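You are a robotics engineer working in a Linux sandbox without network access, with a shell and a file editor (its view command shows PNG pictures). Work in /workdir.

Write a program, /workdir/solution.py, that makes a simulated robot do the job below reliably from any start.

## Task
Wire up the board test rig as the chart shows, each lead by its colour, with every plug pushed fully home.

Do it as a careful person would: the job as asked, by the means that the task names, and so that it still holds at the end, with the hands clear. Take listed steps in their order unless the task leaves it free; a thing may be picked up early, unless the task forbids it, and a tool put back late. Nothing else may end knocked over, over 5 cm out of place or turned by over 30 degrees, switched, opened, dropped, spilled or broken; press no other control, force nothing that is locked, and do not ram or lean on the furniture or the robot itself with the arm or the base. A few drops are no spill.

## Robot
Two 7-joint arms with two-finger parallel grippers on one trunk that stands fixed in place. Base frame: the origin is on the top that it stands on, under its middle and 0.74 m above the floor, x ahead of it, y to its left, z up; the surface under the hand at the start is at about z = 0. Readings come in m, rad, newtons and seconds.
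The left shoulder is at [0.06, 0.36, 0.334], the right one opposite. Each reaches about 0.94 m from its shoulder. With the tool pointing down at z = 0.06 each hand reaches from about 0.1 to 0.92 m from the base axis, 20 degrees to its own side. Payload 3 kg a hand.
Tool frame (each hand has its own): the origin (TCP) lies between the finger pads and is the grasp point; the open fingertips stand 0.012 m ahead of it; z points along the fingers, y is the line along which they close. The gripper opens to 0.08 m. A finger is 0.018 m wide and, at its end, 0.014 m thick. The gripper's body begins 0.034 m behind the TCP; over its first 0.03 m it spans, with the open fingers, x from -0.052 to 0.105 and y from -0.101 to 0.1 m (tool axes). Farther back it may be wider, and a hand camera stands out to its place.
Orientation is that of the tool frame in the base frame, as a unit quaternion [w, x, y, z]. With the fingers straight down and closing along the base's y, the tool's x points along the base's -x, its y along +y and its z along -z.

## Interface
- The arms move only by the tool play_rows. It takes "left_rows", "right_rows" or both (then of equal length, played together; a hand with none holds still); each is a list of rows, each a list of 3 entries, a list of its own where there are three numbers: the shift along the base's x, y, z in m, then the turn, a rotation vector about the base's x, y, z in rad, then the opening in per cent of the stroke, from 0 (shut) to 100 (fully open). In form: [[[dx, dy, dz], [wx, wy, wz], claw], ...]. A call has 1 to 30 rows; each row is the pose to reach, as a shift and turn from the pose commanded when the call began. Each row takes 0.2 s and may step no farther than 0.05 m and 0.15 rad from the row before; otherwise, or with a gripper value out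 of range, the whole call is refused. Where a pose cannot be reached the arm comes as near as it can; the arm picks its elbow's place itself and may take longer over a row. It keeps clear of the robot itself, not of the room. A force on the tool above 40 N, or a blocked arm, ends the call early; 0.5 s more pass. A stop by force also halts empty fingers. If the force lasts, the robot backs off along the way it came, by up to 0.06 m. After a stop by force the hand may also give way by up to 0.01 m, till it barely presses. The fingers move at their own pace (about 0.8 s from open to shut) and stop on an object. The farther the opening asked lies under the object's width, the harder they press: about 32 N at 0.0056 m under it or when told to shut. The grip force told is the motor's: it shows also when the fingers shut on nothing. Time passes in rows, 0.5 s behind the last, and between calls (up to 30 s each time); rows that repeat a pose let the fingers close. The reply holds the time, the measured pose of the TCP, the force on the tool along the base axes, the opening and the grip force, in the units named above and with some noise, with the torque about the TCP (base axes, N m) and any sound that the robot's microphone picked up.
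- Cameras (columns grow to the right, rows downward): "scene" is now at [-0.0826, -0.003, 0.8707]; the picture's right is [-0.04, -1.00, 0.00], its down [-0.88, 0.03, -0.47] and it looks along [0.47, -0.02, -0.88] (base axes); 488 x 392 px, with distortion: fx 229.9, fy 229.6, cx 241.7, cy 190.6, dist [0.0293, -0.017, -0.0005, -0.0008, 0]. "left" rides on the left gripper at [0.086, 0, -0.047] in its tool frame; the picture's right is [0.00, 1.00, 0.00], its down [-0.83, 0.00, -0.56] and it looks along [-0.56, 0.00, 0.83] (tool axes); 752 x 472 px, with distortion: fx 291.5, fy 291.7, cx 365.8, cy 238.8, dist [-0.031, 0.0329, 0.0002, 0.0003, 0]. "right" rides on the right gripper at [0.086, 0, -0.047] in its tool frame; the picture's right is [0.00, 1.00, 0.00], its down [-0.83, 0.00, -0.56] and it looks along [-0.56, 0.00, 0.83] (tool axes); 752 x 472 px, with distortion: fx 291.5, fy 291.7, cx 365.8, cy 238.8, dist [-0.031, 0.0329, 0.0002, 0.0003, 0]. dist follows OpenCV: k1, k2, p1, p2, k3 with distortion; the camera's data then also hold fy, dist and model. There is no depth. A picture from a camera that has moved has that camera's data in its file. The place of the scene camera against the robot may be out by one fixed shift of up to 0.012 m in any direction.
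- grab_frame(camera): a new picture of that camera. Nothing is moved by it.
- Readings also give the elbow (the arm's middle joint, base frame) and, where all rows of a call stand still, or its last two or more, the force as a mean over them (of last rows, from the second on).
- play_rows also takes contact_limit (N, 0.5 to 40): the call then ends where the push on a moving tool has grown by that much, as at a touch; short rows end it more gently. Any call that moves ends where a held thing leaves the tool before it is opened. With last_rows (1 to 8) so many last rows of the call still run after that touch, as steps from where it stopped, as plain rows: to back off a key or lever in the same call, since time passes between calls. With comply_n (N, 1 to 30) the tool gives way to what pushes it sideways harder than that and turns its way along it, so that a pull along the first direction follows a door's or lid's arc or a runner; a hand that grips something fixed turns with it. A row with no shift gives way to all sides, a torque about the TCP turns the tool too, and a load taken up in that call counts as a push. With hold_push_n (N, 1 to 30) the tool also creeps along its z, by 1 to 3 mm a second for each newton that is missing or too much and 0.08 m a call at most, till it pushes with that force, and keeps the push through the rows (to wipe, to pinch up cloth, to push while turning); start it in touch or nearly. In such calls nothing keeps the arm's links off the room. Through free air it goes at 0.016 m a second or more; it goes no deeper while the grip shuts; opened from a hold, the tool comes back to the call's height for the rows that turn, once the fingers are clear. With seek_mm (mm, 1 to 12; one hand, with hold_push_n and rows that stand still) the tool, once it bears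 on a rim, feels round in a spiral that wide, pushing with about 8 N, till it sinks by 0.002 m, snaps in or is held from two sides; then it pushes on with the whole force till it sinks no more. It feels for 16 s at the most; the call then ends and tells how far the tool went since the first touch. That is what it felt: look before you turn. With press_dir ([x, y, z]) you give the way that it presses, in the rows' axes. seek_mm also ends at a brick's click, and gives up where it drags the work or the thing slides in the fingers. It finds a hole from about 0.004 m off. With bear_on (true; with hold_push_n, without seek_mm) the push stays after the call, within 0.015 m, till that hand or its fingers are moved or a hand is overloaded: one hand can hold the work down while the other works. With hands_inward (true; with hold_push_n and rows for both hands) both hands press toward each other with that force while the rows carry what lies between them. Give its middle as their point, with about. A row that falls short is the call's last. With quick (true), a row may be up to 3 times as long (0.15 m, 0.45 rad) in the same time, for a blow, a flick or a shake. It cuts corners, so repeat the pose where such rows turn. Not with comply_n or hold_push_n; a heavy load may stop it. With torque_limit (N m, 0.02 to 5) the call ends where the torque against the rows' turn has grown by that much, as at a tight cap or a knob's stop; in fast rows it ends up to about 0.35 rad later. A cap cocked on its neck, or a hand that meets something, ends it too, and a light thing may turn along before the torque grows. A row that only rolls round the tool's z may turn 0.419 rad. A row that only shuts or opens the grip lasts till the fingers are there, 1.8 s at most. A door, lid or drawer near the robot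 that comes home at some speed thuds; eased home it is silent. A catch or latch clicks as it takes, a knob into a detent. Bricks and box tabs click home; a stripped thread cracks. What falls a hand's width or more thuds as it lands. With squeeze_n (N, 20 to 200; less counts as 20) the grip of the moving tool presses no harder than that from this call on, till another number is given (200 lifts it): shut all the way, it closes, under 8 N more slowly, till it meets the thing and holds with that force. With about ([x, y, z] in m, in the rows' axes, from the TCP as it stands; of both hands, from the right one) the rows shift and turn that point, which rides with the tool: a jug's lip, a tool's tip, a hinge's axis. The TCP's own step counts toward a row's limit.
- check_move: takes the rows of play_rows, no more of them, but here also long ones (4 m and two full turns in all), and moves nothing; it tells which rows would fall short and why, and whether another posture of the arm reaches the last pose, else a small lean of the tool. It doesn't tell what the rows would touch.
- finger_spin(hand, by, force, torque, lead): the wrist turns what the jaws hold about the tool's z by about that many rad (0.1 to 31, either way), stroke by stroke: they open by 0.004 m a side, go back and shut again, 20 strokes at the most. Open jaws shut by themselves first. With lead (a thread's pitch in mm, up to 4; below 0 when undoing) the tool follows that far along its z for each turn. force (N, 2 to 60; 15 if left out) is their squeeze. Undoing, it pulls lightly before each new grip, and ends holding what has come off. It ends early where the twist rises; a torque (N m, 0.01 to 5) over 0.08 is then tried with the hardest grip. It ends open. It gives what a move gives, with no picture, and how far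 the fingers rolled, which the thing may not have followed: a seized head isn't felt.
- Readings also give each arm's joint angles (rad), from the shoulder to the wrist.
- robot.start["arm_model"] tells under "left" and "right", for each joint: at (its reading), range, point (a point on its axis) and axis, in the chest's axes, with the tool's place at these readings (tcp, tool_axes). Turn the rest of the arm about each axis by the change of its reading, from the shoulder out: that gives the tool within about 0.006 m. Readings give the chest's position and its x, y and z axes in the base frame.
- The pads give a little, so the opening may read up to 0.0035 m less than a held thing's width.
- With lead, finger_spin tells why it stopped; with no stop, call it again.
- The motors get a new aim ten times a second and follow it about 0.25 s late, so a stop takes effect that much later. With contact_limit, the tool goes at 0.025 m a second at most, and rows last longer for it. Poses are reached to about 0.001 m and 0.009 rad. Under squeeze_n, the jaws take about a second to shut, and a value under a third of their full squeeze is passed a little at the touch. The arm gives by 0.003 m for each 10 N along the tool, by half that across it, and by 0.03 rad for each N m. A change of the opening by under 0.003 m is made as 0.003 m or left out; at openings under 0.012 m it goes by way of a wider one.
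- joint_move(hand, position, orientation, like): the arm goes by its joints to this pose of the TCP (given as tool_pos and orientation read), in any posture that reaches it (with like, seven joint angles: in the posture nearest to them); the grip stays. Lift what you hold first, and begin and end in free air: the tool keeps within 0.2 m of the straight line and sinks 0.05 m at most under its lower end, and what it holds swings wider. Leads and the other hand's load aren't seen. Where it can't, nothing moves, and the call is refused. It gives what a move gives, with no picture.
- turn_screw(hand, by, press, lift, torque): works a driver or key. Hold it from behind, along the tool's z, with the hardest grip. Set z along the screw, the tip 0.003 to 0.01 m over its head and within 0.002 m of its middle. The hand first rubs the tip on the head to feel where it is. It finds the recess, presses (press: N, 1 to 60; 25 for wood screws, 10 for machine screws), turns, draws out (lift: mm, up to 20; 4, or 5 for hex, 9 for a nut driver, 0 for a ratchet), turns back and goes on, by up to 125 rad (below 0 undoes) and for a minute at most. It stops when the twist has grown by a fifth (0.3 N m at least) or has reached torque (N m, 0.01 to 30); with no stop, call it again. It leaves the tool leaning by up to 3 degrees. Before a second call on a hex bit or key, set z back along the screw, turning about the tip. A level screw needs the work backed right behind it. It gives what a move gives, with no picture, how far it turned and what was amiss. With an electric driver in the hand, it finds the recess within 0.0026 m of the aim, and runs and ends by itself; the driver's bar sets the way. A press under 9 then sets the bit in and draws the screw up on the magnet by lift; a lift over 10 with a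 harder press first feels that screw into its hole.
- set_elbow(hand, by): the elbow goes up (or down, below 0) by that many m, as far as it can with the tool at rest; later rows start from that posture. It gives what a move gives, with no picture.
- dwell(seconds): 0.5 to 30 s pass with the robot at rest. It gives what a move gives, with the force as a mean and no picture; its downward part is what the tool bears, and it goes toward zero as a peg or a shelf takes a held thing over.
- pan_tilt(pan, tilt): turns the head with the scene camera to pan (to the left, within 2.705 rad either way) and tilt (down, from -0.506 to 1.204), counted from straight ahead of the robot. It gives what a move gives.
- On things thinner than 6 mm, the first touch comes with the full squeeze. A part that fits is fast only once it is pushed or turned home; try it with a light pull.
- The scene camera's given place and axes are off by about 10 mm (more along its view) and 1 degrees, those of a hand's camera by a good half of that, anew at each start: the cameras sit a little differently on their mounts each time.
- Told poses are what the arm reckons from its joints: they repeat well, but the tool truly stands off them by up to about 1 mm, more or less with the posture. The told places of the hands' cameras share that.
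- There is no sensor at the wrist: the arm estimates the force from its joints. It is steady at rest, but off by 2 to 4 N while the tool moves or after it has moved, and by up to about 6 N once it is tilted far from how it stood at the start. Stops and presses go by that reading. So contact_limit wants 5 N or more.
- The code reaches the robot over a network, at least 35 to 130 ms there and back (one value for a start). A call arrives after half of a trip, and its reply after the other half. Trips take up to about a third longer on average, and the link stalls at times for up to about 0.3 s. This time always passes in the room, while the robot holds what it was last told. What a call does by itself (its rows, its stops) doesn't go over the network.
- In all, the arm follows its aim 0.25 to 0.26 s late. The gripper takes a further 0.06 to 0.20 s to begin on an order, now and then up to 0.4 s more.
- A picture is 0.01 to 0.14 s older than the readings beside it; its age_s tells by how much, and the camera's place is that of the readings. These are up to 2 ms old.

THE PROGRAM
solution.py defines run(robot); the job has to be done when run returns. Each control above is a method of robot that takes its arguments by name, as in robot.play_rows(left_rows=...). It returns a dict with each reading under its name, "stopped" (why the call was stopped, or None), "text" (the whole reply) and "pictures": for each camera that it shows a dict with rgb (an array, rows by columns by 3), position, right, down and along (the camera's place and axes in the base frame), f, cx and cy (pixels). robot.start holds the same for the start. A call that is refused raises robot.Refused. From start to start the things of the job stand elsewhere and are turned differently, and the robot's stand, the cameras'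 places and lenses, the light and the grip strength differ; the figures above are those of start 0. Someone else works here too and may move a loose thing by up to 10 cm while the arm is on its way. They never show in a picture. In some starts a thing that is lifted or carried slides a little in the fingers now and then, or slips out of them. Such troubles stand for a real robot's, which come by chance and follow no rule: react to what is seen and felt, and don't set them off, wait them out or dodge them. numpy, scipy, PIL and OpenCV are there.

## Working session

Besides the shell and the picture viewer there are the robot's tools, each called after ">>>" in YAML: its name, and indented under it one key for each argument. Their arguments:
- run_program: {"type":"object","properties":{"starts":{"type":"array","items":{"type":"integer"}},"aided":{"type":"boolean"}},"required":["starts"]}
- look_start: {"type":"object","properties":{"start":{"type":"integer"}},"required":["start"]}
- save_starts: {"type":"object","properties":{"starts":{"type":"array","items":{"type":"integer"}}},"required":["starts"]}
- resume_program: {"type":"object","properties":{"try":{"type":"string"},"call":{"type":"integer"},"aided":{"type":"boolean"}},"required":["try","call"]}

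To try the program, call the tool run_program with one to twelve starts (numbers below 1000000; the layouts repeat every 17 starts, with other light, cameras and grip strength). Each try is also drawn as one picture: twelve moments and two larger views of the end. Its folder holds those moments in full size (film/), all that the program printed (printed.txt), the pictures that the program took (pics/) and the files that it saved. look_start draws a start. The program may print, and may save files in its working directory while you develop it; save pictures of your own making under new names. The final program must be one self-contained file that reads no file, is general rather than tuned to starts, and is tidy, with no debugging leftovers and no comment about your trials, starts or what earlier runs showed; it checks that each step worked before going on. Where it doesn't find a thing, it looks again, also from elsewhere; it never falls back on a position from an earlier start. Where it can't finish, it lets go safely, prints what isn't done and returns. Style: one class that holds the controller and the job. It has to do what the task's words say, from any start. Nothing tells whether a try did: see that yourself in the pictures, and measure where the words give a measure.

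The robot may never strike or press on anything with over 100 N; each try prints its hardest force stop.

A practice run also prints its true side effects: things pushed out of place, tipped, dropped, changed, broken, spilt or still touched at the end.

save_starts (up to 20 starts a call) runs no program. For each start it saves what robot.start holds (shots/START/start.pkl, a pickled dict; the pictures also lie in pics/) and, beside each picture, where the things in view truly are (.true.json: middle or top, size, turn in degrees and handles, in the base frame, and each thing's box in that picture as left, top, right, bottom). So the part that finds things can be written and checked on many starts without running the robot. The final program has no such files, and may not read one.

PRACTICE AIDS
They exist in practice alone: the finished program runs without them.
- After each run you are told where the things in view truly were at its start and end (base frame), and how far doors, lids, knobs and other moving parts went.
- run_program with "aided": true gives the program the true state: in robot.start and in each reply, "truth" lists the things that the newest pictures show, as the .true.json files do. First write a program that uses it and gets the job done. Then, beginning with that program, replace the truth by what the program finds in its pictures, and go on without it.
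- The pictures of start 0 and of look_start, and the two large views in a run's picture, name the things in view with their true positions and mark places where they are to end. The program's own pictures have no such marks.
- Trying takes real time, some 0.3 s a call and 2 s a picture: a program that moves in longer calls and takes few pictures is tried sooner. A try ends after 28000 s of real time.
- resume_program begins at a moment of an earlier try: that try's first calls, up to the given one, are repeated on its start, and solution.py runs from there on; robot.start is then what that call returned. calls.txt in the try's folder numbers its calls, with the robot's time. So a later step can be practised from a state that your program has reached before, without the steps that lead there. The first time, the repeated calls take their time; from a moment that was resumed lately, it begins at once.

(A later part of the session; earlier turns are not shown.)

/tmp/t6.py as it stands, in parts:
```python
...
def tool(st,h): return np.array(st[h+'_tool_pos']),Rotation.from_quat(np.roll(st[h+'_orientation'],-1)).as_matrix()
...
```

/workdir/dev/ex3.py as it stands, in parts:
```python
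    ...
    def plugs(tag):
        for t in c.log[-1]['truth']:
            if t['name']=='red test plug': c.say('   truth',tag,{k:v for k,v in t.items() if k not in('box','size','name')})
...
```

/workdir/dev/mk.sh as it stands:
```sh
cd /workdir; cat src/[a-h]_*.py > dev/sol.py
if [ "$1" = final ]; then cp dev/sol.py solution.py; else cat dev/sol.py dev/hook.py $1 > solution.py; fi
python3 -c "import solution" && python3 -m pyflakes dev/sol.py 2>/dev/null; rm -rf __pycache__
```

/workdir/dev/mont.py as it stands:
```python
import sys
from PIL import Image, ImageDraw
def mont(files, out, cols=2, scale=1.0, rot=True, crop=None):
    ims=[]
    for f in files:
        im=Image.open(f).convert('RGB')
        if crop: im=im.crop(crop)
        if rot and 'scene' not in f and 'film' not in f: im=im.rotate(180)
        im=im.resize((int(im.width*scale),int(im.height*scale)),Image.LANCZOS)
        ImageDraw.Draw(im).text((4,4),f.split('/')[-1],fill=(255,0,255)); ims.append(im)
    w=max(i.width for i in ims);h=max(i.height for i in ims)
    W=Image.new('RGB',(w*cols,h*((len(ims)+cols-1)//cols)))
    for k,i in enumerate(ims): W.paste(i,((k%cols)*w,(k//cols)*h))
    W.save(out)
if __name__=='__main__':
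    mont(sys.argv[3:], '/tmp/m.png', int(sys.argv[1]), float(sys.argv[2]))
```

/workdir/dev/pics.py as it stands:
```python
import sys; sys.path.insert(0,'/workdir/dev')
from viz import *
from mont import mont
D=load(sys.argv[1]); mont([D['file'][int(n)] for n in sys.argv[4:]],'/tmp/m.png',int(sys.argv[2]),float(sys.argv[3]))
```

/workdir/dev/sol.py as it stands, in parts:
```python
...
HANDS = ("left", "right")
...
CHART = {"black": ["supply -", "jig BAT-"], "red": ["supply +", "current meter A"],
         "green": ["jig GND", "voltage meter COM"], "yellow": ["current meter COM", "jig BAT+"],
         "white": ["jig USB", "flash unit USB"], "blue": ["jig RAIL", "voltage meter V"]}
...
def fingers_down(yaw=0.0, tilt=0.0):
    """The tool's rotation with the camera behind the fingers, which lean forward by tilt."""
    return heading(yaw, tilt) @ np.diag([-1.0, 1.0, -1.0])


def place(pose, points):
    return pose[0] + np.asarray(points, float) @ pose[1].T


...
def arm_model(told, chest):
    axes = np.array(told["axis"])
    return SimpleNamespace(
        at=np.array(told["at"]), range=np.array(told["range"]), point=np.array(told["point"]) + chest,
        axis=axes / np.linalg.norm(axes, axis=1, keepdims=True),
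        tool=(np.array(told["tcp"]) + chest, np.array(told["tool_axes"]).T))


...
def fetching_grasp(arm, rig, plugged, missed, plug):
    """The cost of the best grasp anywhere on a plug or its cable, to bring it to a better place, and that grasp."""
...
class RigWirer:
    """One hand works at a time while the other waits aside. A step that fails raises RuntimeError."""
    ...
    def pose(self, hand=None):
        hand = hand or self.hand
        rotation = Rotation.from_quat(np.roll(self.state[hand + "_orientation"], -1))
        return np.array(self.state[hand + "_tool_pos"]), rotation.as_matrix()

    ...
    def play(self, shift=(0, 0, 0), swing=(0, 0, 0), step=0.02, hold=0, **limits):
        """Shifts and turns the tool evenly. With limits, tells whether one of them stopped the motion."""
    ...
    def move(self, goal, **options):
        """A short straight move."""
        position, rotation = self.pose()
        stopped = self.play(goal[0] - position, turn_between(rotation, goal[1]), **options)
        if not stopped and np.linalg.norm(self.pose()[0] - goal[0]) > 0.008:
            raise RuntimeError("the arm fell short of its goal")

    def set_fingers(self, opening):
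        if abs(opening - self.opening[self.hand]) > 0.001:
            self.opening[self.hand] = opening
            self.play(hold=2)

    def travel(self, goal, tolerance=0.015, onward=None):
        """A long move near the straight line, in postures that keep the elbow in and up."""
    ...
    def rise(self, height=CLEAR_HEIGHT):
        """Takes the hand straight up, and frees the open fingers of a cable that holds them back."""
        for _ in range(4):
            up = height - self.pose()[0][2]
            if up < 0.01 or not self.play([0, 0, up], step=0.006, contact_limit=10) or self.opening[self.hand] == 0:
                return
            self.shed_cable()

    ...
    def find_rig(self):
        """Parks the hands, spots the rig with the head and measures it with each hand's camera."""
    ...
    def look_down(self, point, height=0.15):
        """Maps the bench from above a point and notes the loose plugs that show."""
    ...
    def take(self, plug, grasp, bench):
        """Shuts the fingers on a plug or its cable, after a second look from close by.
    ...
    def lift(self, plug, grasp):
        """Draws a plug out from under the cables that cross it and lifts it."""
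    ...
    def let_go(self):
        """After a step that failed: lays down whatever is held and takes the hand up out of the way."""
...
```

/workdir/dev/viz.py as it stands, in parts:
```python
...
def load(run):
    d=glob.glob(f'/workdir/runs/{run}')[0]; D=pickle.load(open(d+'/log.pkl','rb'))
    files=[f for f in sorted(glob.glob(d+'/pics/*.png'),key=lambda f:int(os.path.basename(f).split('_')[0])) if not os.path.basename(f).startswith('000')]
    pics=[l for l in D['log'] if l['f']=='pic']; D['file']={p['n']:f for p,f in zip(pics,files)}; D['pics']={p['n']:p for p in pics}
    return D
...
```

View /tmp/m.png

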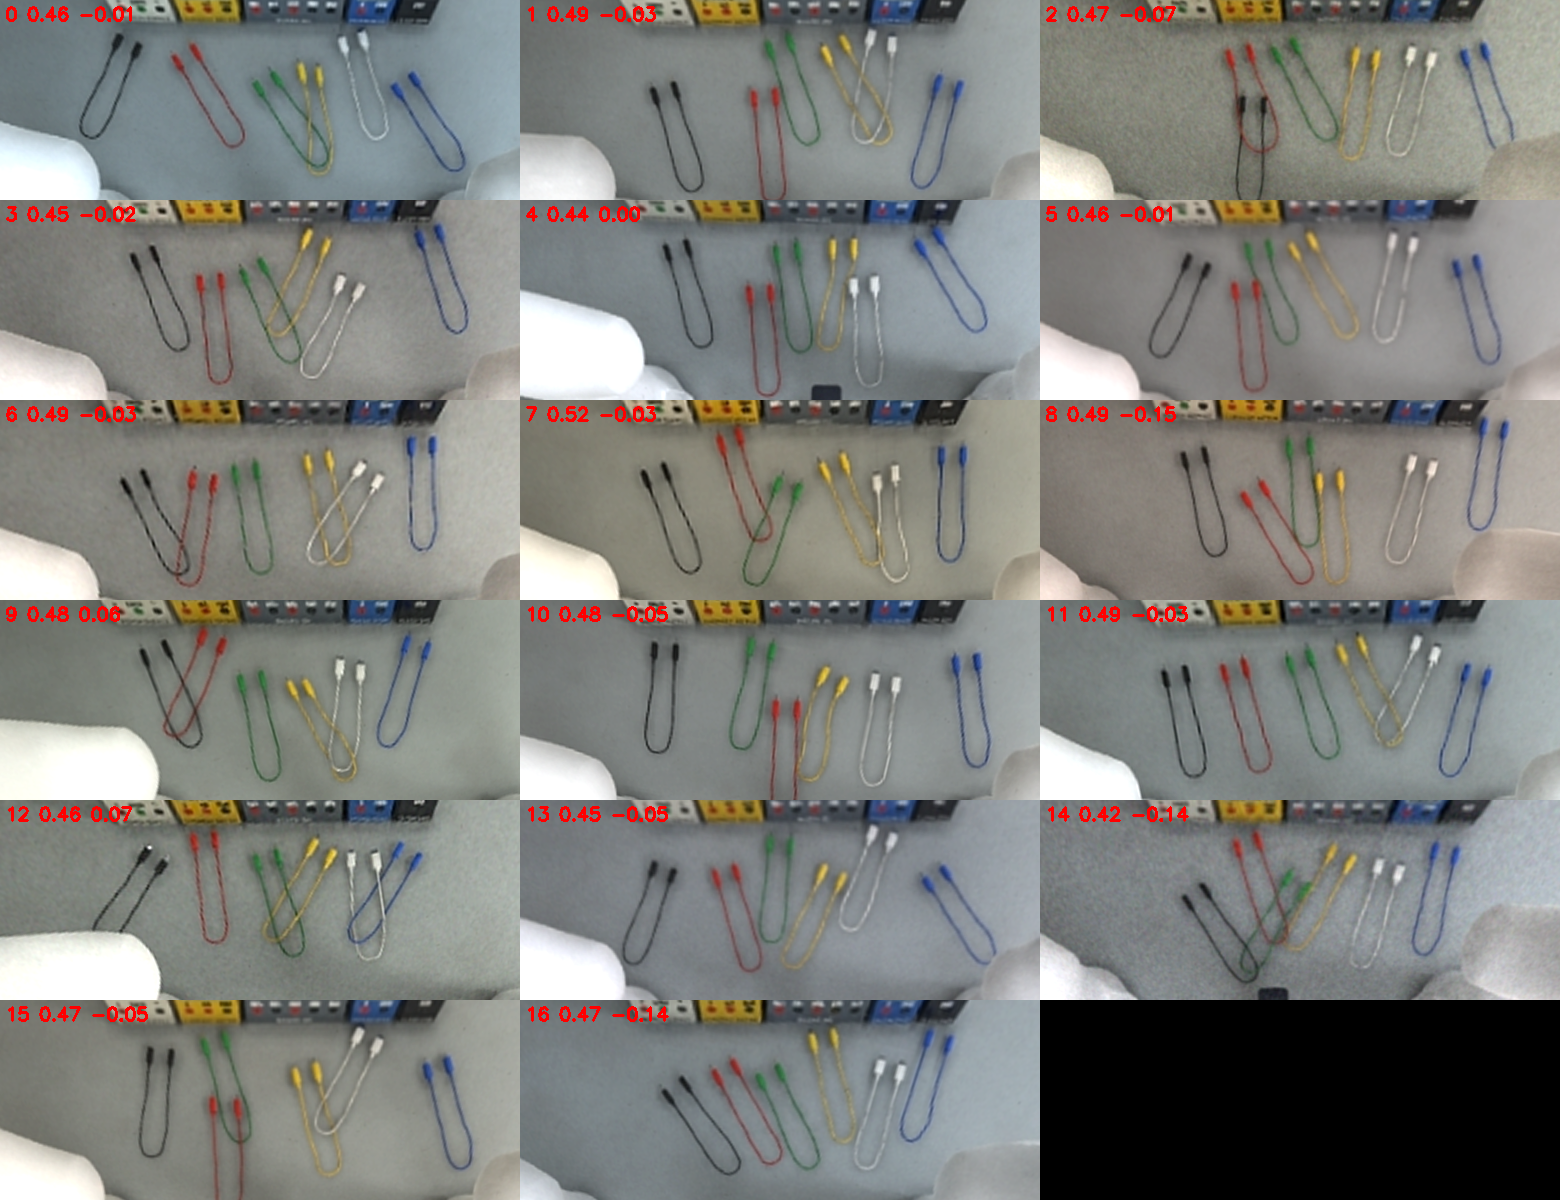

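```bash
cd /workdir; sed -n '/^> plug_in (<white \[ 324/,+9p' runs/009_start14/notes.txt | head -12 | cut -c1-260; cat > /tmp/a.py <<'E'
import sys; sys.path.insert(0,'/workdir/dev')
from viz import *
np.set_printoptions(precision=2,suppress=True,linewidth=200)
st=pickle.load(open('/workdir/shots/0/start.pkl','rb'))
arms={h:arm_model(st['arm_model'][h],np.array(st['chest position'])) for h in HANDS}
print(arms['left'].range.T, arms['right'].range.T)
for run in ['009_start14','009_start2','009_start12','009_start0','009_start5']:
    D=load(run); calls={l['n']:l for l in D['log'] if l['f']=='call'}
    for l in open(f'/workdir/runs/{run}/notes.txt'):
        if 'REFUSED' in l:
            n=int(l.split()[0][1:]); c=calls[n+1]; h=c['hand']; s=c['state']; p=calls[max(k for k in calls if k<n)]['state']
            print(run[4:],n,h[0],np.array(p[h+'_tool_pos']),np.array(p[h+'_joint angles']),'->',np.array(s[h+'_tool_pos']),np.array(s[h+'_joint angles']),np.array(s[h+'_elbow']))
E
python3 /tmp/a.py
```

```text
> plug_in (<white [ 324.3 -247.     5. ] yaw -4 c1.45>, flash unit USB, <at [-21.   0.] yaw 0.0 tilt 0.25 b0 l27 h112>)
> take (<white [ 324.3 -247.     5. ] yaw -4 c1.45>, <at [-21.   0.] yaw 0.0 tilt 0.25 b0 l27 h112>)
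   #254 joint l t402  -> [418.6 174.4 279.7] F [2.4 1.8 1.1] g25.0 q [ 2.4  0.7 -2.   2.5  0.7  1.3 -0.1]   
   #255 joint l t404  -> [376.   -1.2 219.5] F [1.5 1.7 0.2] g25.0 q [ 2.5  0.7 -1.6  2.4  0.8  1.   0.2]   
   #256 REFUSED joint_move it found no way there; nothing moved
   #257 play_ l t407 [ -41.9 -175.2  -60.4] -> [ 348.9 -115.4  179.9] F [1.4 1.8 0.1] g25.0 q    
!! take RuntimeError('the arm fell short of its goal')
!! plug_in RuntimeError('the arm fell short of its goal')
!! next_step RuntimeError('the arm fell short of its goal')
> let_go ()
> plug_in (<white [ 324.9 -246.8    4.9] yaw -4 c1.48>, flash unit USB, <at [-21.   0.] yaw 0.0 tilt 0.25 b0 l23 h112>)
> take (<white [ 324.9 -246.8    4.9] yaw -4 c1.48>, <at [-21.   0.] yaw 0.0 tilt 0.25 b0 l23 h112>)
[[-2.86 -1.73 -2.86  0.1  -2.86 -0.58 -3.65]
 [ 2.86  1.73  2.86  3.04  2.86  3.12  2.08]] [[-2.86 -1.73 -2.86  0.1  -2.86 -0.58 -3.65]
 [ 2.86  1.73  2.86  3.04  2.86  3.12  2.08]]
start14 152 l [ 0.4  -0.02  0.23] [ 2.3   0.48 -1.51  2.29  0.63  0.92  0.28] -> [ 0.38 -0.2   0.17] [ 1.75  0.57 -0.72  1.92  0.38  0.7   0.68] [0.07 0.13 0.57]
start14 154 l [ 0.38 -0.2   0.17] [ 1.75  0.57 -0.72  1.92  0.38  0.7   0.68] -> [ 0.36 -0.31  0.13] [ 1.26  0.75 -0.09  1.52 -0.22  0.75  1.14] [0.15 0.1  0.51]
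start14 181 l [ 0.4  -0.02  0.23] [ 2.33  0.51 -1.55  2.29  0.67  0.94  0.15] -> [ 0.38 -0.2   0.18] [ 1.5   0.46 -0.45  1.95  0.16  0.66  0.68] [0.11 0.16 0.58]
start14 183 l [ 0.38 -0.2   0.18] [ 1.5   0.46 -0.45  1.95  0.16  0.66  0.68] -> [ 0.36 -0.35  0.14] [ 1.07  0.83  0.17  1.39 -0.47  0.78  1.11] [0.19 0.1  0.49]
start14 192 l [ 0.33 -0.35  0.09] [ 1.11  0.87  0.15  1.42 -0.48  0.71  1.15] -> [ 0.34 -0.29  0.1 ] [ 1.13  0.75  0.07  1.62 -0.46  0.68  1.4 ] [0.17 0.11 0.51]
start14 194 l [ 0.34 -0.29  0.1 ] [ 1.13  0.75  0.07  1.62 -0.46  0.68  1.4 ] -> [ 0.35 -0.27  0.1 ] [ 1.14  0.7   0.04  1.7  -0.45  0.68  1.51] [0.17 0.12 0.52]
start14 216 l [0.38 0.01 0.21] [ 2.47  0.67 -1.64  2.42  0.87  0.93  0.05] -> [ 0.34 -0.13  0.16] [ 1.99  0.44 -0.9   2.23  0.41  0.53  0.56] [0.05 0.17 0.6 ]
start14 226 l [0.38 0.01 0.21] [ 2.47  0.68 -1.64  2.42  0.87  0.94  0.06] -> [ 0.34 -0.17  0.15] [ 1.98  0.54 -0.86  2.15  0.47  0.53  0.55] [0.03 0.14 0.58]
start14 228 l [ 0.34 -0.17  0.15] [ 1.98  0.54 -0.86  2.15  0.47  0.53  0.55] -> [ 0.33 -0.2   0.14] [ 1.8   0.54 -0.64  2.07  0.24  0.48  0.75] [0.06 0.14 0.57]
start14 256 l [ 0.38 -0.    0.22] [ 2.46  0.7  -1.64  2.38  0.84  1.    0.22] -> [ 0.35 -0.12  0.18] [ 2.07  0.41 -1.02  2.23  0.39  0.65  0.74] [0.04 0.18 0.61]
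start14 266 l [ 0.38 -0.    0.22] [ 2.46  0.7  -1.64  2.39  0.85  0.99  0.22] -> [ 0.35 -0.11  0.18] [ 2.07  0.41 -1.03  2.23  0.4   0.66  0.73] [0.04 0.18 0.61]
start14 276 l [ 0.37 -0.    0.22] [ 2.39  0.6  -1.61  2.33  0.76  1.11  0.08] -> [ 0.34 -0.11  0.18] [ 2.86 -1.2  -1.61  2.09 -1.2   1.35  1.47] [0.37 0.36 0.44]
start14 287 l [0.36 0.   0.22] [ 2.44  0.6  -1.64  2.36  0.78  1.1   0.22] -> [ 0.32 -0.11  0.18] [ 2.86 -1.22 -1.6   2.12 -1.21  1.35  1.68] [0.37 0.36 0.44]
start14 298 l [ 0.36 -0.    0.22] [ 2.42  0.57 -1.63  2.35  0.76  1.08  0.31] -> [ 0.33 -0.11  0.18] [ 2.86 -1.14 -1.64  2.11 -1.15  1.29  1.76] [0.36 0.36 0.46]
start14 308 l [0.35 0.   0.22] [ 2.47  0.63 -1.66  2.37  0.8   1.12  0.17] -> [ 0.32 -0.11  0.18] [ 2.86 -1.19 -1.6   2.14 -1.2   1.33  1.65] [0.37 0.36 0.45]
start14 332 l [ 0.34 -0.23  0.1 ] [ 1.91  0.82 -0.79  1.88  0.58  0.6   0.75] -> [ 0.35 -0.27  0.1 ] [ 1.67  0.8  -0.56  1.71  0.24  0.67  1.09] [0.08 0.08 0.5 ]
start14 450 l [0.31 0.19 0.28] [ 2.51  0.98 -2.14  2.62  0.75  1.64 -0.17] -> [0.23 0.1  0.25] [ 2.77  1.1  -2.04  2.67  0.98  1.69  0.05] [-0.16  0.19  0.51]
start14 477 l [0.31 0.19 0.28] [ 2.52  0.98 -2.15  2.62  0.75  1.64 -0.17] -> [0.24 0.11 0.25] [ 2.75  1.1  -2.05  2.67  0.96  1.7   0.04] [-0.16  0.19  0.51]
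start14 504 l [0.31 0.19 0.28] [ 2.52  0.98 -2.15  2.62  0.75  1.64 -0.17] -> [0.23 0.1  0.25] [ 2.73  1.16 -2.02  2.67  1.    1.75  0.02] [-0.16  0.18  0.49]
start14 529 l [0.31 0.19 0.28] [ 2.52  0.98 -2.15  2.62  0.75  1.64 -0.17] -> [0.24 0.11 0.25] [ 2.75  1.1  -2.05  2.67  0.96  1.69  0.04] [-0.16  0.19  0.51]
start2 42 l [ 0.42 -0.01  0.22] [ 2.27  0.57 -1.51  2.29  0.73  0.93  0.14] -> [ 0.4  -0.19  0.16] [ 1.7   0.56 -0.69  1.96  0.37  0.62  0.59] [0.08 0.13 0.57]
start2 44 l [ 0.4  -0.19  0.16] [ 1.7   0.56 -0.69  1.96  0.37  0.62  0.59] -> [ 0.39 -0.26  0.13] [ 1.51  0.68 -0.45  1.74  0.14  0.62  0.81] [0.11 0.1  0.53]
start2 340 l [0.43 0.01 0.24] [ 2.26  0.53 -1.57  2.27  0.65  1.    0.37] -> [ 0.41 -0.18  0.18] [ 1.76  0.6  -0.81  1.88  0.43  0.81  0.86] [0.08 0.13 0.56]
start2 342 l [ 0.41 -0.18  0.18] [ 1.76  0.6  -0.81  1.88  0.43  0.81  0.86] -> [ 0.39 -0.33  0.14] [ 1.25  0.89 -0.12  1.25 -0.18  0.95  1.42] [0.16 0.08 0.47]
start2 386 l [ 0.4  -0.01  0.22] [ 2.33  0.48 -1.55  2.35  0.73  0.87 -0.33] -> [ 0.38 -0.15  0.17] [ 1.05  0.32 -0.04  2.15  0.06  0.49  0.11] [0.15 0.21 0.61]
start2 388 l [ 0.38 -0.15  0.17] [ 1.05  0.32 -0.04  2.15  0.06  0.49  0.11] -> [ 0.37 -0.26  0.13] [ 0.9   0.59  0.21  1.87 -0.3   0.43  0.28] [0.2  0.16 0.55]
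start2 396 l [ 0.36 -0.26  0.09] [ 0.92  0.67  0.19  1.86 -0.33  0.37  0.28] -> [ 0.38 -0.24  0.09] [ 1.1   0.64 -0.02  1.87 -0.33  0.41  0.84] [0.18 0.13 0.54]
start2 398 l [ 0.38 -0.24  0.09] [ 1.1   0.64 -0.02  1.87 -0.33  0.41  0.84] -> [ 0.4  -0.22  0.09] [ 1.16  0.64 -0.1   1.83 -0.35  0.56  1.37] [0.17 0.13 0.54]
start2 475 r [ 0.35 -0.    0.19] [ 2.44  0.67 -1.59  2.41  0.91  1.04  0.72] -> [0.31 0.14 0.13] [ 2.28  0.86 -1.23  2.12  1.03  0.98  1.15] [-0.05 -0.11  0.52]
start12 380 r [0.41 0.14 0.19] [ 1.9   0.48 -0.94  2.12  0.58  0.59  0.08] -> [0.39 0.33 0.14] [ 1.37  0.77 -0.26  1.6   0.    0.43  0.49] [ 0.14 -0.09  0.5 ]
start12 389 r [0.33 0.3  0.09] [ 1.4   0.72 -0.22  1.8  -0.19  0.29  0.7 ] -> [0.32 0.32 0.09] [ 1.28  0.76 -0.07  1.66 -0.52  0.51  1.27] [ 0.14 -0.1   0.51]
start12 394 r [0.32 0.32 0.14] [ 1.11  0.69  0.14  1.66 -0.68  0.62  1.34] -> [0.36 0.13 0.19] [ 0.78  0.22  0.26  2.24 -0.34  0.54  1.01] [ 0.15 -0.24  0.62]
start12 512 r [0.39 0.19 0.09] [ 1.85  0.84 -0.81  1.88  0.31  0.62  1.3 ] -> [0.36 0.22 0.1 ] [ 1.7   0.84 -0.63  1.64  0.13  0.97  1.98] [ 0.07 -0.08  0.5 ]
start0 208 l [ 0.33 -0.19  0.15] [ 1.98  0.7  -0.9   1.91  0.42  0.85  1.44] -> [ 0.33 -0.23  0.14] [ 1.75  0.67 -0.62  1.79  0.18  0.84  1.69] [0.06 0.11 0.54]
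start5 168 r [0.37 0.01 0.19] [ 2.41  0.63 -1.51  2.38  0.69  0.88  0.94] -> [0.34 0.15 0.13] [ 1.76  0.51 -0.65  2.05  0.06  0.77  1.85] [ 0.07 -0.14  0.58]
start5 244 l [ 0.4  -0.01  0.22] [ 2.31  0.55 -1.51  2.3   0.67  0.93  0.51] -> [ 0.38 -0.19  0.16] [ 1.8   0.62 -0.78  1.9   0.34  0.77  1.11] [0.06 0.12 0.56]
start5 246 l [ 0.38 -0.19  0.16] [ 1.8   0.62 -0.78  1.9   0.34  0.77  1.11] -> [ 0.36 -0.27  0.14] [ 1.46  0.7  -0.35  1.64 -0.04  0.8   1.47] [0.12 0.1  0.53]
start5 278 l [ 0.41 -0.03  0.22] [ 2.26  0.51 -1.47  2.29  0.76  0.87 -0.25] -> [ 0.39 -0.22  0.16] [ 1.7   0.59 -0.67  1.93  0.58  0.56 -0.12] [0.08 0.12 0.56]
start5 280 l [ 0.39 -0.22  0.16] [ 1.7   0.59 -0.67  1.93  0.58  0.56 -0.12] -> [ 0.39 -0.22  0.16] [ 1.69  0.59 -0.66  1.93  0.58  0.56 -0.11] [0.08 0.12 0.56]
start5 289 l [ 0.41 -0.03  0.22] [ 2.24  0.47 -1.45  2.29  0.69  0.86 -0.08] -> [ 0.39 -0.21  0.16] [ 1.37  0.5  -0.32  1.94  0.16  0.54  0.34] [0.13 0.15 0.57]
start5 291 l [ 0.39 -0.21  0.16] [ 1.37  0.5  -0.32  1.94  0.16  0.54  0.34] -> [ 0.38 -0.29  0.14] [ 1.36  0.69 -0.25  1.7   0.08  0.52  0.4 ] [0.14 0.11 0.53]
start5 323 r [0.38 0.21 0.15] [ 1.88  0.77 -0.88  1.79  0.47  0.86  1.28] -> [0.37 0.25 0.13] [ 1.71  0.78 -0.66  1.66  0.26  0.86  1.47] [ 0.07 -0.09  0.51]
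```

```bash
cd /workdir; awk '/#25[5-9]|#26[0-7]/' runs/009_start2/notes.txt | cut -c1-150; grep -n "PIC" runs/009_start2/notes.txt | awk '{print $2}' | tr '\n' ' '; echo; grep -n "PIC" runs/009_start12/notes.txt | awk '{print $2}' | tr '\n' ' '
```

```text
   #255 play_ r t440 [ 0.   0.  80.4] -> [366.9   0.6  94.4] F [-0.8 -0.4 -0.8] g11.8 q    
   #256 joint r t443  -> [388.8  -8.7  94.1] F [ 0.1 -0.1  0. ] g11.8 q [ 1.9  0.4 -0.9  2.5  0.7  0.2  0.2]   
   #257 joint r t444  -> [399.4 -14.   93.3] F [ 1.4 -0.7 -0.1] g11.8 q [ 2.1  0.7 -1.1  2.5  1.1  0.4  0.1]   
   #258 play_ r t445 [ 23.5   0.2 -16.7] -> [423.5 -14.1  76.6] F [-0.7  0.3  0.5] g11.8 q    
   #259 PIC
   #260 play_ r t446 [ 2.3 18.6 -3.9] -> [425.7   4.8  73.2] F [ 0.8 -2.2  0.1] g11.8 q    
   #261 play_ r t448 [  2.1  -0.3 -24.5] -> [427.9   4.5  48.5] F [ 0.3 -2.7  0.3] g11.8 q    
   #262 play_ r t449 [1.9 0.  0.2] -> [429.7   4.3  48.4] F [-0.7 -2.7 -0.3] g11.8 q    
   #263 play_ r t452 [10.5  0.1  0. ] -> [436.9   5.3  48.5] F [-9.8 -4.   1.7] g11.5 q    
   #264 play_ r t453 [-3. -0. -0.] -> [436.8   5.3  48.3] F [-3.5 -2.7  0.4] g11.5 q    
   #265 play_ r t467 [0. 0. 0.] -> [440.8   3.5  52.7] F [-8.  -1.2  0.4] g11.2 q   STOP stopped in row 4 (right hand): it sank and bears again, or is
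   #266 play_ r t470 [9.  0.1 0. ] -> [440.9   3.6  52.8] F [-28.9  -7.9   7.6] g11.2 q    
   #267 play_ r t471 [2.7 0.  0. ] -> [441.    3.6  52.8] F [-35.5 -10.6   9.3] g11.2 q    
#7 #11 #13 #15 #17 #20 #24 #27 #30 #32 #36 #38 #47 #55 #57 #69 #73 #81 #97 #102 #110 #123 #127 #135 #149 #154 #164 #166 #177 #181 #189 #199 #203 #214 #225 #229 #246 #251 #259 #276 #282 #289 #310 #313 #320 #322 #324 #336 #345 #353 #366 #370 #382 #391 #401 #403 #405 #416 #418 #420 #436 #456 #461 #471 #488 #492 #499 #501 #503 #518 #522 #533 
#7 #11 #15 #18 #20 #24 #28 #30 #32 #34 #37 #40 #45 #53 #65 #69 #77 #88 #94 #104 #115 #119 #127 #141 #145 #153 #165 #169 #177 #188 #192 #203 #205 #207 #218 #222 #230 #246 #257 #260 #271 #282 #299 #303 #312 #329 #333 #344 #356 #358 #360 #363 #366 #370 #373 #375 #399 #401 #406 #414 #428 #432 #442 #444 #446 #461 #465 #474 #478 #485 #487 #489 #500 #507 #520 #527 #544 #551 #558 #560 #562 
```

```bash
cd /workdir; python3 dev/pics.py 009_start2 3 0.66 259 289 320 81 214 229
```

```text
(no output)
```

View /tmp/m.png

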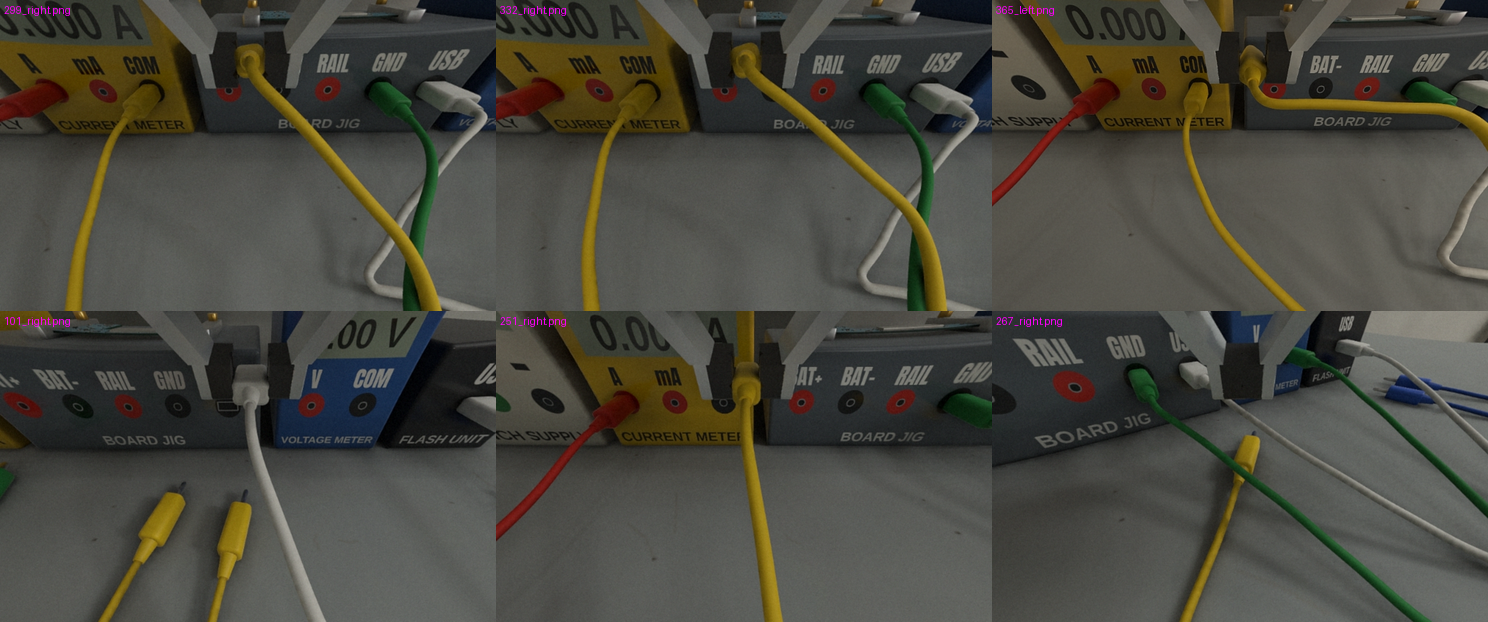

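```bash
cd /workdir; cp -r src dev/src_v2; cat > dev/ex4.py <<'E'

def _exp(self):
    self.wiring = CHART
    self.find_rig()
    self.hand = 'right'
    self.rise(); self.travel((np.array([0.40, -0.36, 0.28]), fingers_down(1.45, 0.85)), 0.04)
    self.hand = 'left'
    def side(): self.robot.grab_frame(camera='right')
    for colour, spot in (('green', (-0.10, 0.02)), ('black', (-0.10, 0.42)), ('red', (-0.10, 0.30))):
        try:
            bench = self.look_down(self.loose[colour][0].middle)
            opts = [(fetching_grasp(self.arms['left'], self.rig, self.plugged, [], p), p) for p in bench.plugs[colour]]
            (cost, grasp), plug = min(opts, key=lambda o: o[0][0])
            self.take(plug, grasp, bench)
            self.lift(plug, grasp)
            for h in (0.2, 0.3, 0.4, 0.52):
                self.play([0, 0, h - self.pose()[0][2]], step=0.006, contact_limit=8); side()
            top = place(self.rig, [spot[0] + 0.06, spot[1], 0.5])
            self.travel((top, fingers_down(0, 0.0))); side()
            self.move((top - [0, 0, 0.07], fingers_down(0, 0.0)), step=0.01); side()
            self.move((top - [0.04, 0, 0.14], fingers_down(0, 0.0)), step=0.01); side()
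            self.move((top - [0.10, 0.02, 0.24], fingers_down(0, 0.0)), step=0.01); side()
            self.move((top - [0.12, 0.06, 0.36], fingers_down(0, 0.0)), step=0.01); side()
            self.move((top - [0.08, 0.08, 0.45], fingers_down(0, 0.1)), step=0.01); side()
            self.move((np.r_[(top - [0.08, 0.08, 0])[:2], grasp.tool[0][2] + 0.002], fingers_down(0, grasp.tilt)), step=0.005, contact_limit=7)
            self.set_fingers(0.022); self.rise()
            self.look_down(place(self.rig, [-0.17, 0.2, 0]), 0.26)
        except RuntimeError as e:
            print(colour, e); self.let_go()
RigWirer.run = _exp
E
sh dev/mk.sh dev/ex4.py
```

```text
(no output)
```

>>> run_program:
  starts: [14]
  aided: true

```text
start 14: the program ran to its end; ended at 200 s after 131 calls; force stops 0; side effects: none; picture: runs/010_start14/film.png
truly, at the start (base frame, m): black rig lead middle [0.176, 0.088, 0.003]; black test plug middle [0.262, 0.172, 0.006], turned -57.0 degrees; black test plug middle [0.286, 0.137, 0.006], turned -56.0 degrees; red rig lead middle [0.265, 0.017, 0.004]; red test plug middle [0.37, 0.074, 0.006], turned -75.0 degrees; red test plug middle [0.385, 0.035, 0.006], turned -70.0 degrees; green rig lead middle [0.199, 0.016, 0.005]; green test plug middle [0.311, -0.027, 0.006], turned -121.0 degrees; green test plug middle [0.289, -0.062, 0.006], turned -126.0 degrees; yellow rig lead middle [0.248, -0.074, 0.003]; yellow test plug middle [0.362, -0.112, 0.006], turned -118.0 degrees; yellow test plug middle [0.343, -0.149, 0.006], turned -119.0 degrees; white rig lead middle [0.216, -0.19, 0.002]; white test plug middle [0.333, -0.203, 0.005], turned -106.0 degrees; white test plug middle [0.321, -0.243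, 0.005], turned -106.0 degrees; blue rig lead middle [0.248, -0.311, 0.003]
truly, at the end (base frame, m): black rig lead middle [0.197, 0.257, 0.006]; black test plug middle [0.32, 0.24, 0.008], turned -106.0 degrees; black test plug middle [0.287, 0.29, 0.006], turned -58.0 degrees; red rig lead middle [0.271, 0.023, 0.003]; red test plug middle [0.362, 0.109, 0.006], turned -58.0 degrees; red test plug middle [0.394, 0.035, 0.006], turned -67.0 degrees; green rig lead middle [0.28, -0.018, 0.018]; green test plug middle [0.378, -0.097, 0.008], turned 90.0 degrees; green test plug middle [0.35, -0.073, 0.006], turned 8.0 degrees; yellow rig lead middle [0.248, -0.077, 0.003]; yellow test plug middle [0.362, -0.117, 0.006], turned -114.0 degrees; yellow test plug middle [0.343, -0.149, 0.006], turned -119.0 degrees; white rig lead middle [0.216, -0.19, 0.002]; white test plug middle [0.333, -0.203, 0.005], turned -106.0 degrees
green the arm fell short of its goal
black the arm fell short of its goal
red the arm fell short of its goal
plugged 0 t 199.9 calls 131
```

```bash
cd /workdir; sed -n '/^> take/,$p' runs/010_start14/notes.txt | grep -v "^=\|truth" | cut -c1-170 | head -48; python3 - <<'E'
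import sys; sys.path.insert(0,'/workdir/dev')
from viz import *
D=load('010_start14'); print([(n,p['cam']) for n,p in D['pics'].items() if n>44])
E
```

```text
> take (<green [308.4 -25.3   6.8] yaw -31 c1.99>, <at [-14.  -0.] yaw 0.0 tilt 0.00 b0 l0 h0>)
   #49 REFUSED joint_move it found no way there; nothing moved
   #50 play_ l t81 [-8.8  6.9 -3.2] -> [343.7 -52.1 147.1] F [ 1.5  1.7 -0.3] g0.0 q    
   #51 REFUSED joint_move it found no way there; nothing moved
   #52 play_ l t82 [-17.7  13.1  -5.8] -> [325.8 -39.  141.3] F [ 0.7  0.4 -0.8] g0.0 q    
   #53 joint l t85  -> [308.5 -25.5 134.3] F [ 0.8  1.1 -0.2] g0.0 q [ 1.3  0.1 -0.3  2.5  0.1  0.5  0.4]   
   #54 play_ l t87 [ -0.1   0.2 -75.1] -> [308.5 -24.8  59.7] F [0.6 2.1 0.3] g21.1 q    
   #55 PIC
   #56 play_ l t88 [  0.2  -0.2 -27.2] -> [308.3 -25.7  32.7] F [1.4 1.9 0.1] g21.1 q    
   #57 play_ l t90 [  0.4   0.7 -19.5] -> [308.4 -24.8  12.7] F [0.4 1.2 0.7] g21.1 q    
   #58 play_ l t91 [0. 0. 0.] -> [308.4 -24.8  12.8] F [0.5 1.4 0.7] g10.9 q    
   #59 play_ l t95 [ 0.   0.  82.2] -> [308.4 -23.8  95.6] F [ 0.1  1.  -0.5] g10.9 q    
   #60 play_ l t101 [  0.    0.  104.4] -> [309.1 -24.2 199.8] F [1.5 0.6 0.3] g10.9 q    
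   #61 PIC
   #62 play_ l t105 [  0.    0.  100.2] -> [308.8 -25.1 300.5] F [ 1.3  1.2 -1. ] g10.9 q    
   #63 PIC
   #64 play_ l t108 [ 0.   0.  99.5] -> [308.9 -24.4 338.4] F [0.7 1.1 0.1] g10.9 q    
   #65 PIC
   #66 play_ l t109 [  0.    0.  181.6] -> [308.9 -24.4 338.3] F [ 0.7  1.3 -0.2] g10.9 q    
   #67 PIC
   #68 joint l t110  -> [365.4 -83.2 468.2] F [ 1.8  0.7 -0.7] g10.9 q [ 2.  -0.1 -1.   1.8 -0.1  1.4  1. ]   
   #69 REFUSED joint_move it found no way there; nothing moved
   #70 play_ l t111 [ 14.5 -14.3  31.8] -> [375.  -91.9 488.6] F [ 1.   0.9 -1.7] g10.9 q    
> let_go ()
   #71 play_ l t112 [   0.     0.  -470.6] -> [374.8 -91.9 488.5] F [ 0.8  1.1 -1.8] g10.9 q    
   #72 play_ l t113 [0. 0. 0.] -> [374.8 -91.9 488.5] F [ 0.9  0.9 -1.6] g19.1 q  thud  
   #73 joint l t116  -> [357.7  53.8 272.7] F [1.2 0.6 1.4] g19.1 q [ 0.9 -0.2 -0.1  2.4  0.1  1.1  0.7]   
   #74 joint l t118  -> [347.  137.5 150. ] F [ 0.1  1.3 -0.1] g19.1 q [ 1.3 -0.1 -0.7  2.6  0.2  0.9  0.4]   
   #75 PIC
> take (<black [253.7 161.5   4.5] yaw 92 c1.96>, <at [-24.   0.] yaw 0.0 tilt 0.40 b0 l0 h0>)
   #76 joint l t122  -> [339.5 138.5 148.6] F [1.  1.2 0.8] g19.1 q [ 1.5 -0.1 -0.9  2.7  0.1  0.8  0.7]   
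   #77 joint l t124  -> [331.1 139.8 147.5] F [-0.2  0.8  0.2] g19.1 q [ 2.5  0.5 -1.8  2.7  0.7  1.   0.4]   
   #78 REFUSED joint_move it found no way there; nothing moved
   #79 play_ l t128 [-76.9  11.7 -12.5] -> [254.5 151.7 135. ] F [1.9 0.9 0.5] g19.1 q    
   #80 play_ l t129 [ -0.3  -0.2 -73.2] -> [254.1 151.6  61.9] F [1.  1.6 0.9] g21.8 q    
   #81 PIC
   #82 play_ l t131 [  2.    2.4 -26.8] -> [255.8 153.4  34.6] F [0.6 1.1 0.5] g21.8 q    
   #83 play_ l t132 [  0.3   0.6 -18.8] -> [256.7 154.1  16. ] F [1.4 0.4 0.6] g21.8 q    
   #84 play_ l t134 [0. 0. 0.] -> [256.7 154.1  16. ] F [1.3 0.5 0.6] g10.9 q    
   #85 play_ l t138 [ 0.  0. 79.] -> [256.4 154.1  95.3] F [ 2.4  0.6 -0.5] g10.9 q    
   #86 play_ l t142 [  0.    0.  104.7] -> [256.2 154.1 199.7] F [2.4 0.8 0.3] g10.9 q    
   #87 PIC
   #88 play_ l t144 [  0.    0.  100.3] -> [256.2 154.7 230.4] F [ 1.2 -1.  -0.4] g10.9 q    
   #89 PIC
   #90 play_ l t145 [  0.    0.  169.6] -> [256.2 154.7 230.3] F [ 1.1 -1.2 -0.4] g10.9 q    
   #91 PIC
   #92 play_ l t146 [  0.    0.  289.7] -> [256.2 154.7 230.3] F [ 1.3 -1.2 -0.3] g10.9 q    
   #93 PIC
[(48, 'left'), (55, 'left'), (61, 'right'), (63, 'right'), (65, 'right'), (67, 'right'), (75, 'left'), (81, 'left'), (87, 'right'), (89, 'right'), (91, 'right'), (93, 'right'), (96, 'right'), (98, 'right'), (100, 'right'), (102, 'right'), (109, 'left'), (113, 'left'), (120, 'right'), (122, 'right'), (124, 'right'), (126, 'right')]
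```

```bash
cd /workdir; python3 dev/pics.py 010_start14 3 0.66 61 63 65 87 89 96 98 100 102
```

```text
(no output)
```

View /tmp/m.png

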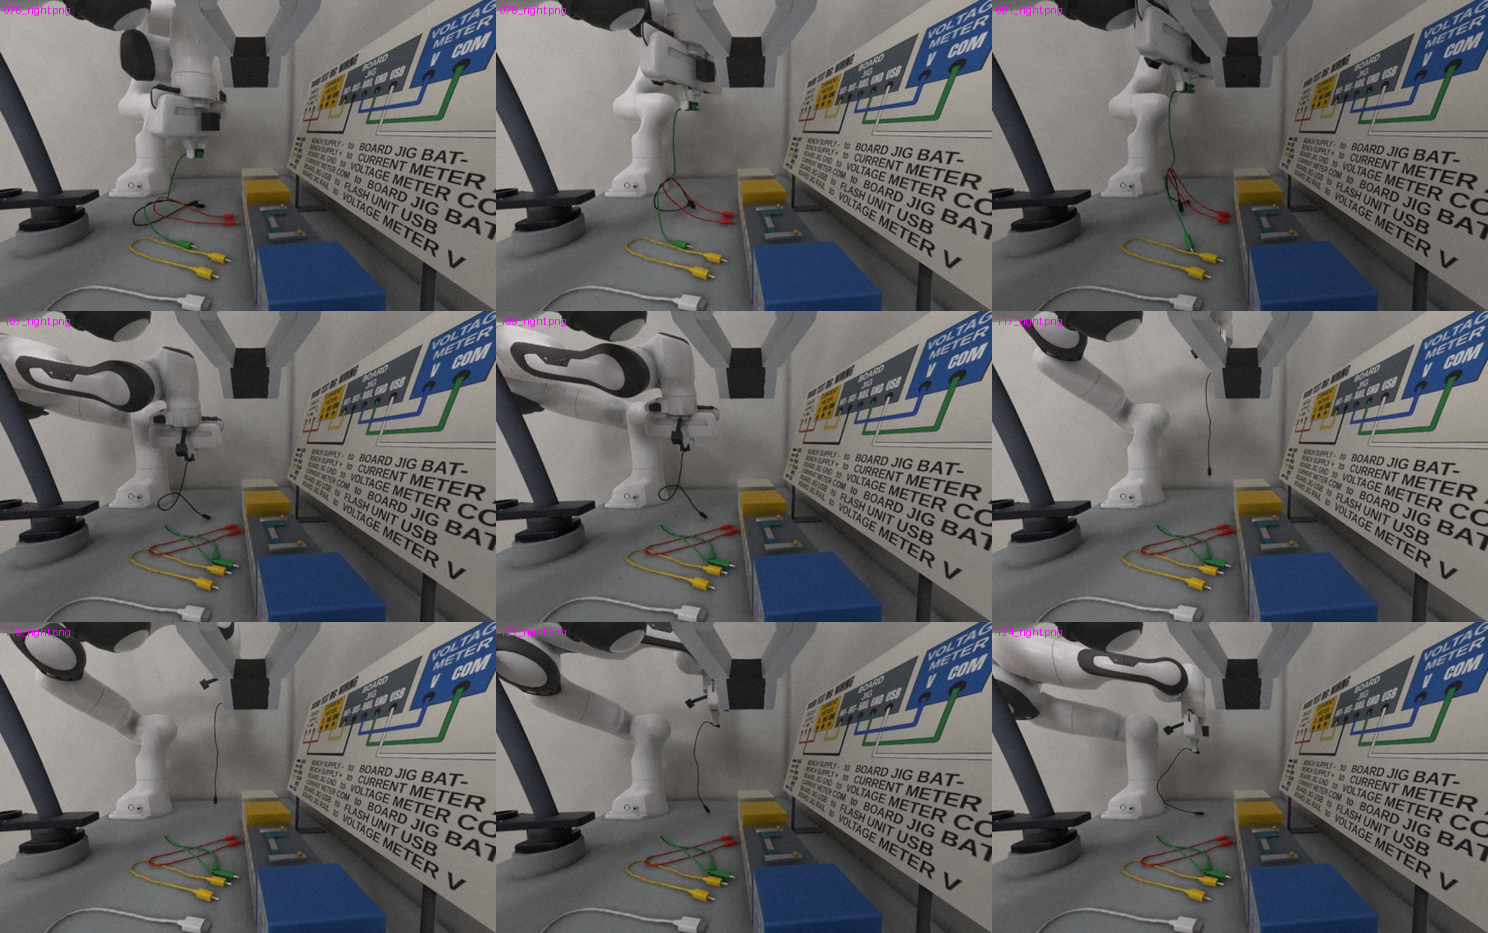

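```bash
cd /workdir; python3 dev/pics.py 010_start14 2 0.8 75 109; cp /tmp/m.png /tmp/m1.png; cat > dev/ex5.py <<'E'

def _exp(self):
    for pan, tilt in ((1.3, -0.2), (2.6, 0.2), (-2.6, 0.2), (-1.3, -0.1), (0, -0.4)):
        self.robot.pan_tilt(pan=pan, tilt=tilt); self.robot.grab_frame(camera='scene')
RigWirer.run = _exp
E
sh dev/mk.sh dev/ex5.py
```

```text
(no output)
```

>>> run_program:
  starts: [8,12,3]
  aided: true

```text
start 8: the program ran to its end; ended at 13 s after 10 calls; force stops 0; side effects: none; picture: runs/011_start8/film.png
truly, at the start (base frame, m): black rig lead middle [0.278, 0.129, 0.003]; black test plug middle [0.387, 0.179, 0.006], turned -75.0 degrees; black test plug middle [0.398, 0.138, 0.006], turned -75.0 degrees; red rig lead middle [0.224, -0.027, 0.003]; red test plug middle [0.312, 0.055, 0.006], turned -57.0 degrees; red test plug middle [0.335, 0.019, 0.006], turned -57.0 degrees; green rig lead middle [0.303, -0.063, 0.003]; green test plug middle [0.418, -0.028, 0.006], turned -83.0 degrees; green test plug middle [0.423, -0.07, 0.006], turned -83.0 degrees; yellow rig lead middle [0.237, -0.124, 0.003]; yellow test plug middle [0.352, -0.09, 0.006], turned -84.0 degrees; yellow test plug middle [0.357, -0.132, 0.006], turned -84.0 degrees; white rig lead middle [0.274, -0.265, 0.002]; white test plug middle [0.391, -0.273, 0.005], turned -104.0 degrees; white test plug middle [0.381, -0.314, 0.005], turned -104.0 degrees; blue rig lead middle [0.35, -0.423, 0.003]
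truly, at the end (base frame, m): green rig lead middle [0.303, -0.063, 0.003]; green test plug middle [0.418, -0.028, 0.006], turned -83.0 degrees; green test plug middle [0.423, -0.07, 0.006], turned -83.0 degrees; yellow test plug middle [0.352, -0.09, 0.006], turned -84.0 degrees; yellow test plug middle [0.357, -0.132, 0.006], turned -84.0 degrees; white rig lead middle [0.274, -0.265, 0.002]; white test plug middle [0.391, -0.273, 0.005], turned -104.0 degrees; white test plug middle [0.381, -0.314, 0.005], turned -104.0 degrees; blue rig lead middle [0.35, -0.423, 0.003]; blue test plug middle [0.47, -0.416, 0.006], turned -97.0 degrees; blue test plug middle [0.465, -0.457, 0.006], turned -97.0 degrees
plugged 0 t 12.8 calls 10

start 12: the program ran to its end; ended at 13 s after 10 calls; force stops 0; side effects: none; picture: runs/011_start12/film.png
truly, at the start (base frame, m): black rig lead middle [0.3, 0.433, 0.003]; black test plug middle [0.409, 0.381, 0.006], turned -125.0 degrees; black test plug middle [0.384, 0.347, 0.006], turned -125.0 degrees; red rig lead middle [0.317, 0.249, 0.003]; red test plug middle [0.433, 0.282, 0.006], turned -84.0 degrees; red test plug middle [0.437, 0.24, 0.006], turned -84.0 degrees; green rig lead middle [0.282, 0.104, 0.004]; green test plug middle [0.391, 0.156, 0.006], turned -76.0 degrees; green test plug middle [0.401, 0.115, 0.006], turned -76.0 degrees; yellow rig lead middle [0.308, 0.087, 0.004]; yellow test plug middle [0.421, 0.045, 0.006], turned -120.0 degrees; yellow test plug middle [0.399, 0.009, 0.006], turned -118.0 degrees; white rig lead middle [0.274, -0.064, 0.003]; white test plug middle [0.389, -0.031, 0.005], turned -90.0 degrees; white test plug middle [0.388, -0.081, 0.005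], turned -81.0 degrees; blue rig lead middle [0.301, -0.082, 0.004]
truly, at the end (base frame, m): black rig lead middle [0.3, 0.433, 0.003]; black test plug middle [0.409, 0.381, 0.006], turned -125.0 degrees; black test plug middle [0.384, 0.347, 0.006], turned -125.0 degrees; red rig lead middle [0.317, 0.249, 0.003]; red test plug middle [0.433, 0.282, 0.006], turned -84.0 degrees; red test plug middle [0.437, 0.24, 0.006], turned -84.0 degrees; green rig lead middle [0.282, 0.104, 0.004]; green test plug middle [0.391, 0.156, 0.006], turned -76.0 degrees; green test plug middle [0.401, 0.115, 0.006], turned -76.0 degrees; yellow rig lead middle [0.308, 0.087, 0.004]; yellow test plug middle [0.421, 0.045, 0.006], turned -120.0 degrees; yellow test plug middle [0.399, 0.009, 0.006], turned -118.0 degrees
plugged 0 t 12.5 calls 10

start 3: the program ran to its end; ended at 13 s after 10 calls; force stops 0; side effects: none; picture: runs/011_start3/film.png
truly, at the start (base frame, m): black rig lead middle [0.291, 0.241, 0.003]; black test plug middle [0.393, 0.304, 0.006], turned -69.0 degrees; black test plug middle [0.408, 0.265, 0.006], turned -69.0 degrees; red rig lead middle [0.233, 0.141, 0.003]; red test plug middle [0.349, 0.173, 0.006], turned -85.0 degrees; red test plug middle [0.352, 0.131, 0.006], turned -85.0 degrees; green rig lead middle [0.263, 0.017, 0.003]; green test plug middle [0.36, 0.084, 0.006], turned -69.0 degrees; green test plug middle [0.382, 0.047, 0.007], turned -62.0 degrees; yellow rig lead middle [0.321, -0.014, 0.003]; yellow test plug middle [0.438, -0.043, 0.006], turned -113.0 degrees; yellow test plug middle [0.42, -0.081, 0.006], turned -111.0 degrees; white rig lead middle [0.232, -0.077, 0.002]; white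 test plug middle [0.344, -0.108, 0.005], turned -111.0 degrees; white test plug middle [0.328, -0.146, 0.005], turned -118.0 degrees; blue rig lead middle [0.328, -0.327, 0.003]
truly, at the end (base frame, m): green test plug middle [0.36, 0.084, 0.006], turned -69.0 degrees; green test plug middle [0.382, 0.047, 0.007], turned -62.0 degrees; yellow rig lead middle [0.321, -0.014, 0.003]; yellow test plug middle [0.438, -0.043, 0.006], turned -113.0 degrees; yellow test plug middle [0.42, -0.081, 0.006], turned -111.0 degrees; blue rig lead middle [0.328, -0.327, 0.003]; blue test plug middle [0.434, -0.27, 0.006], turned -72.0 degrees; blue test plug middle [0.447, -0.31, 0.006], turned -72.0 degrees
plugged 0 t 12.6 calls 10
```

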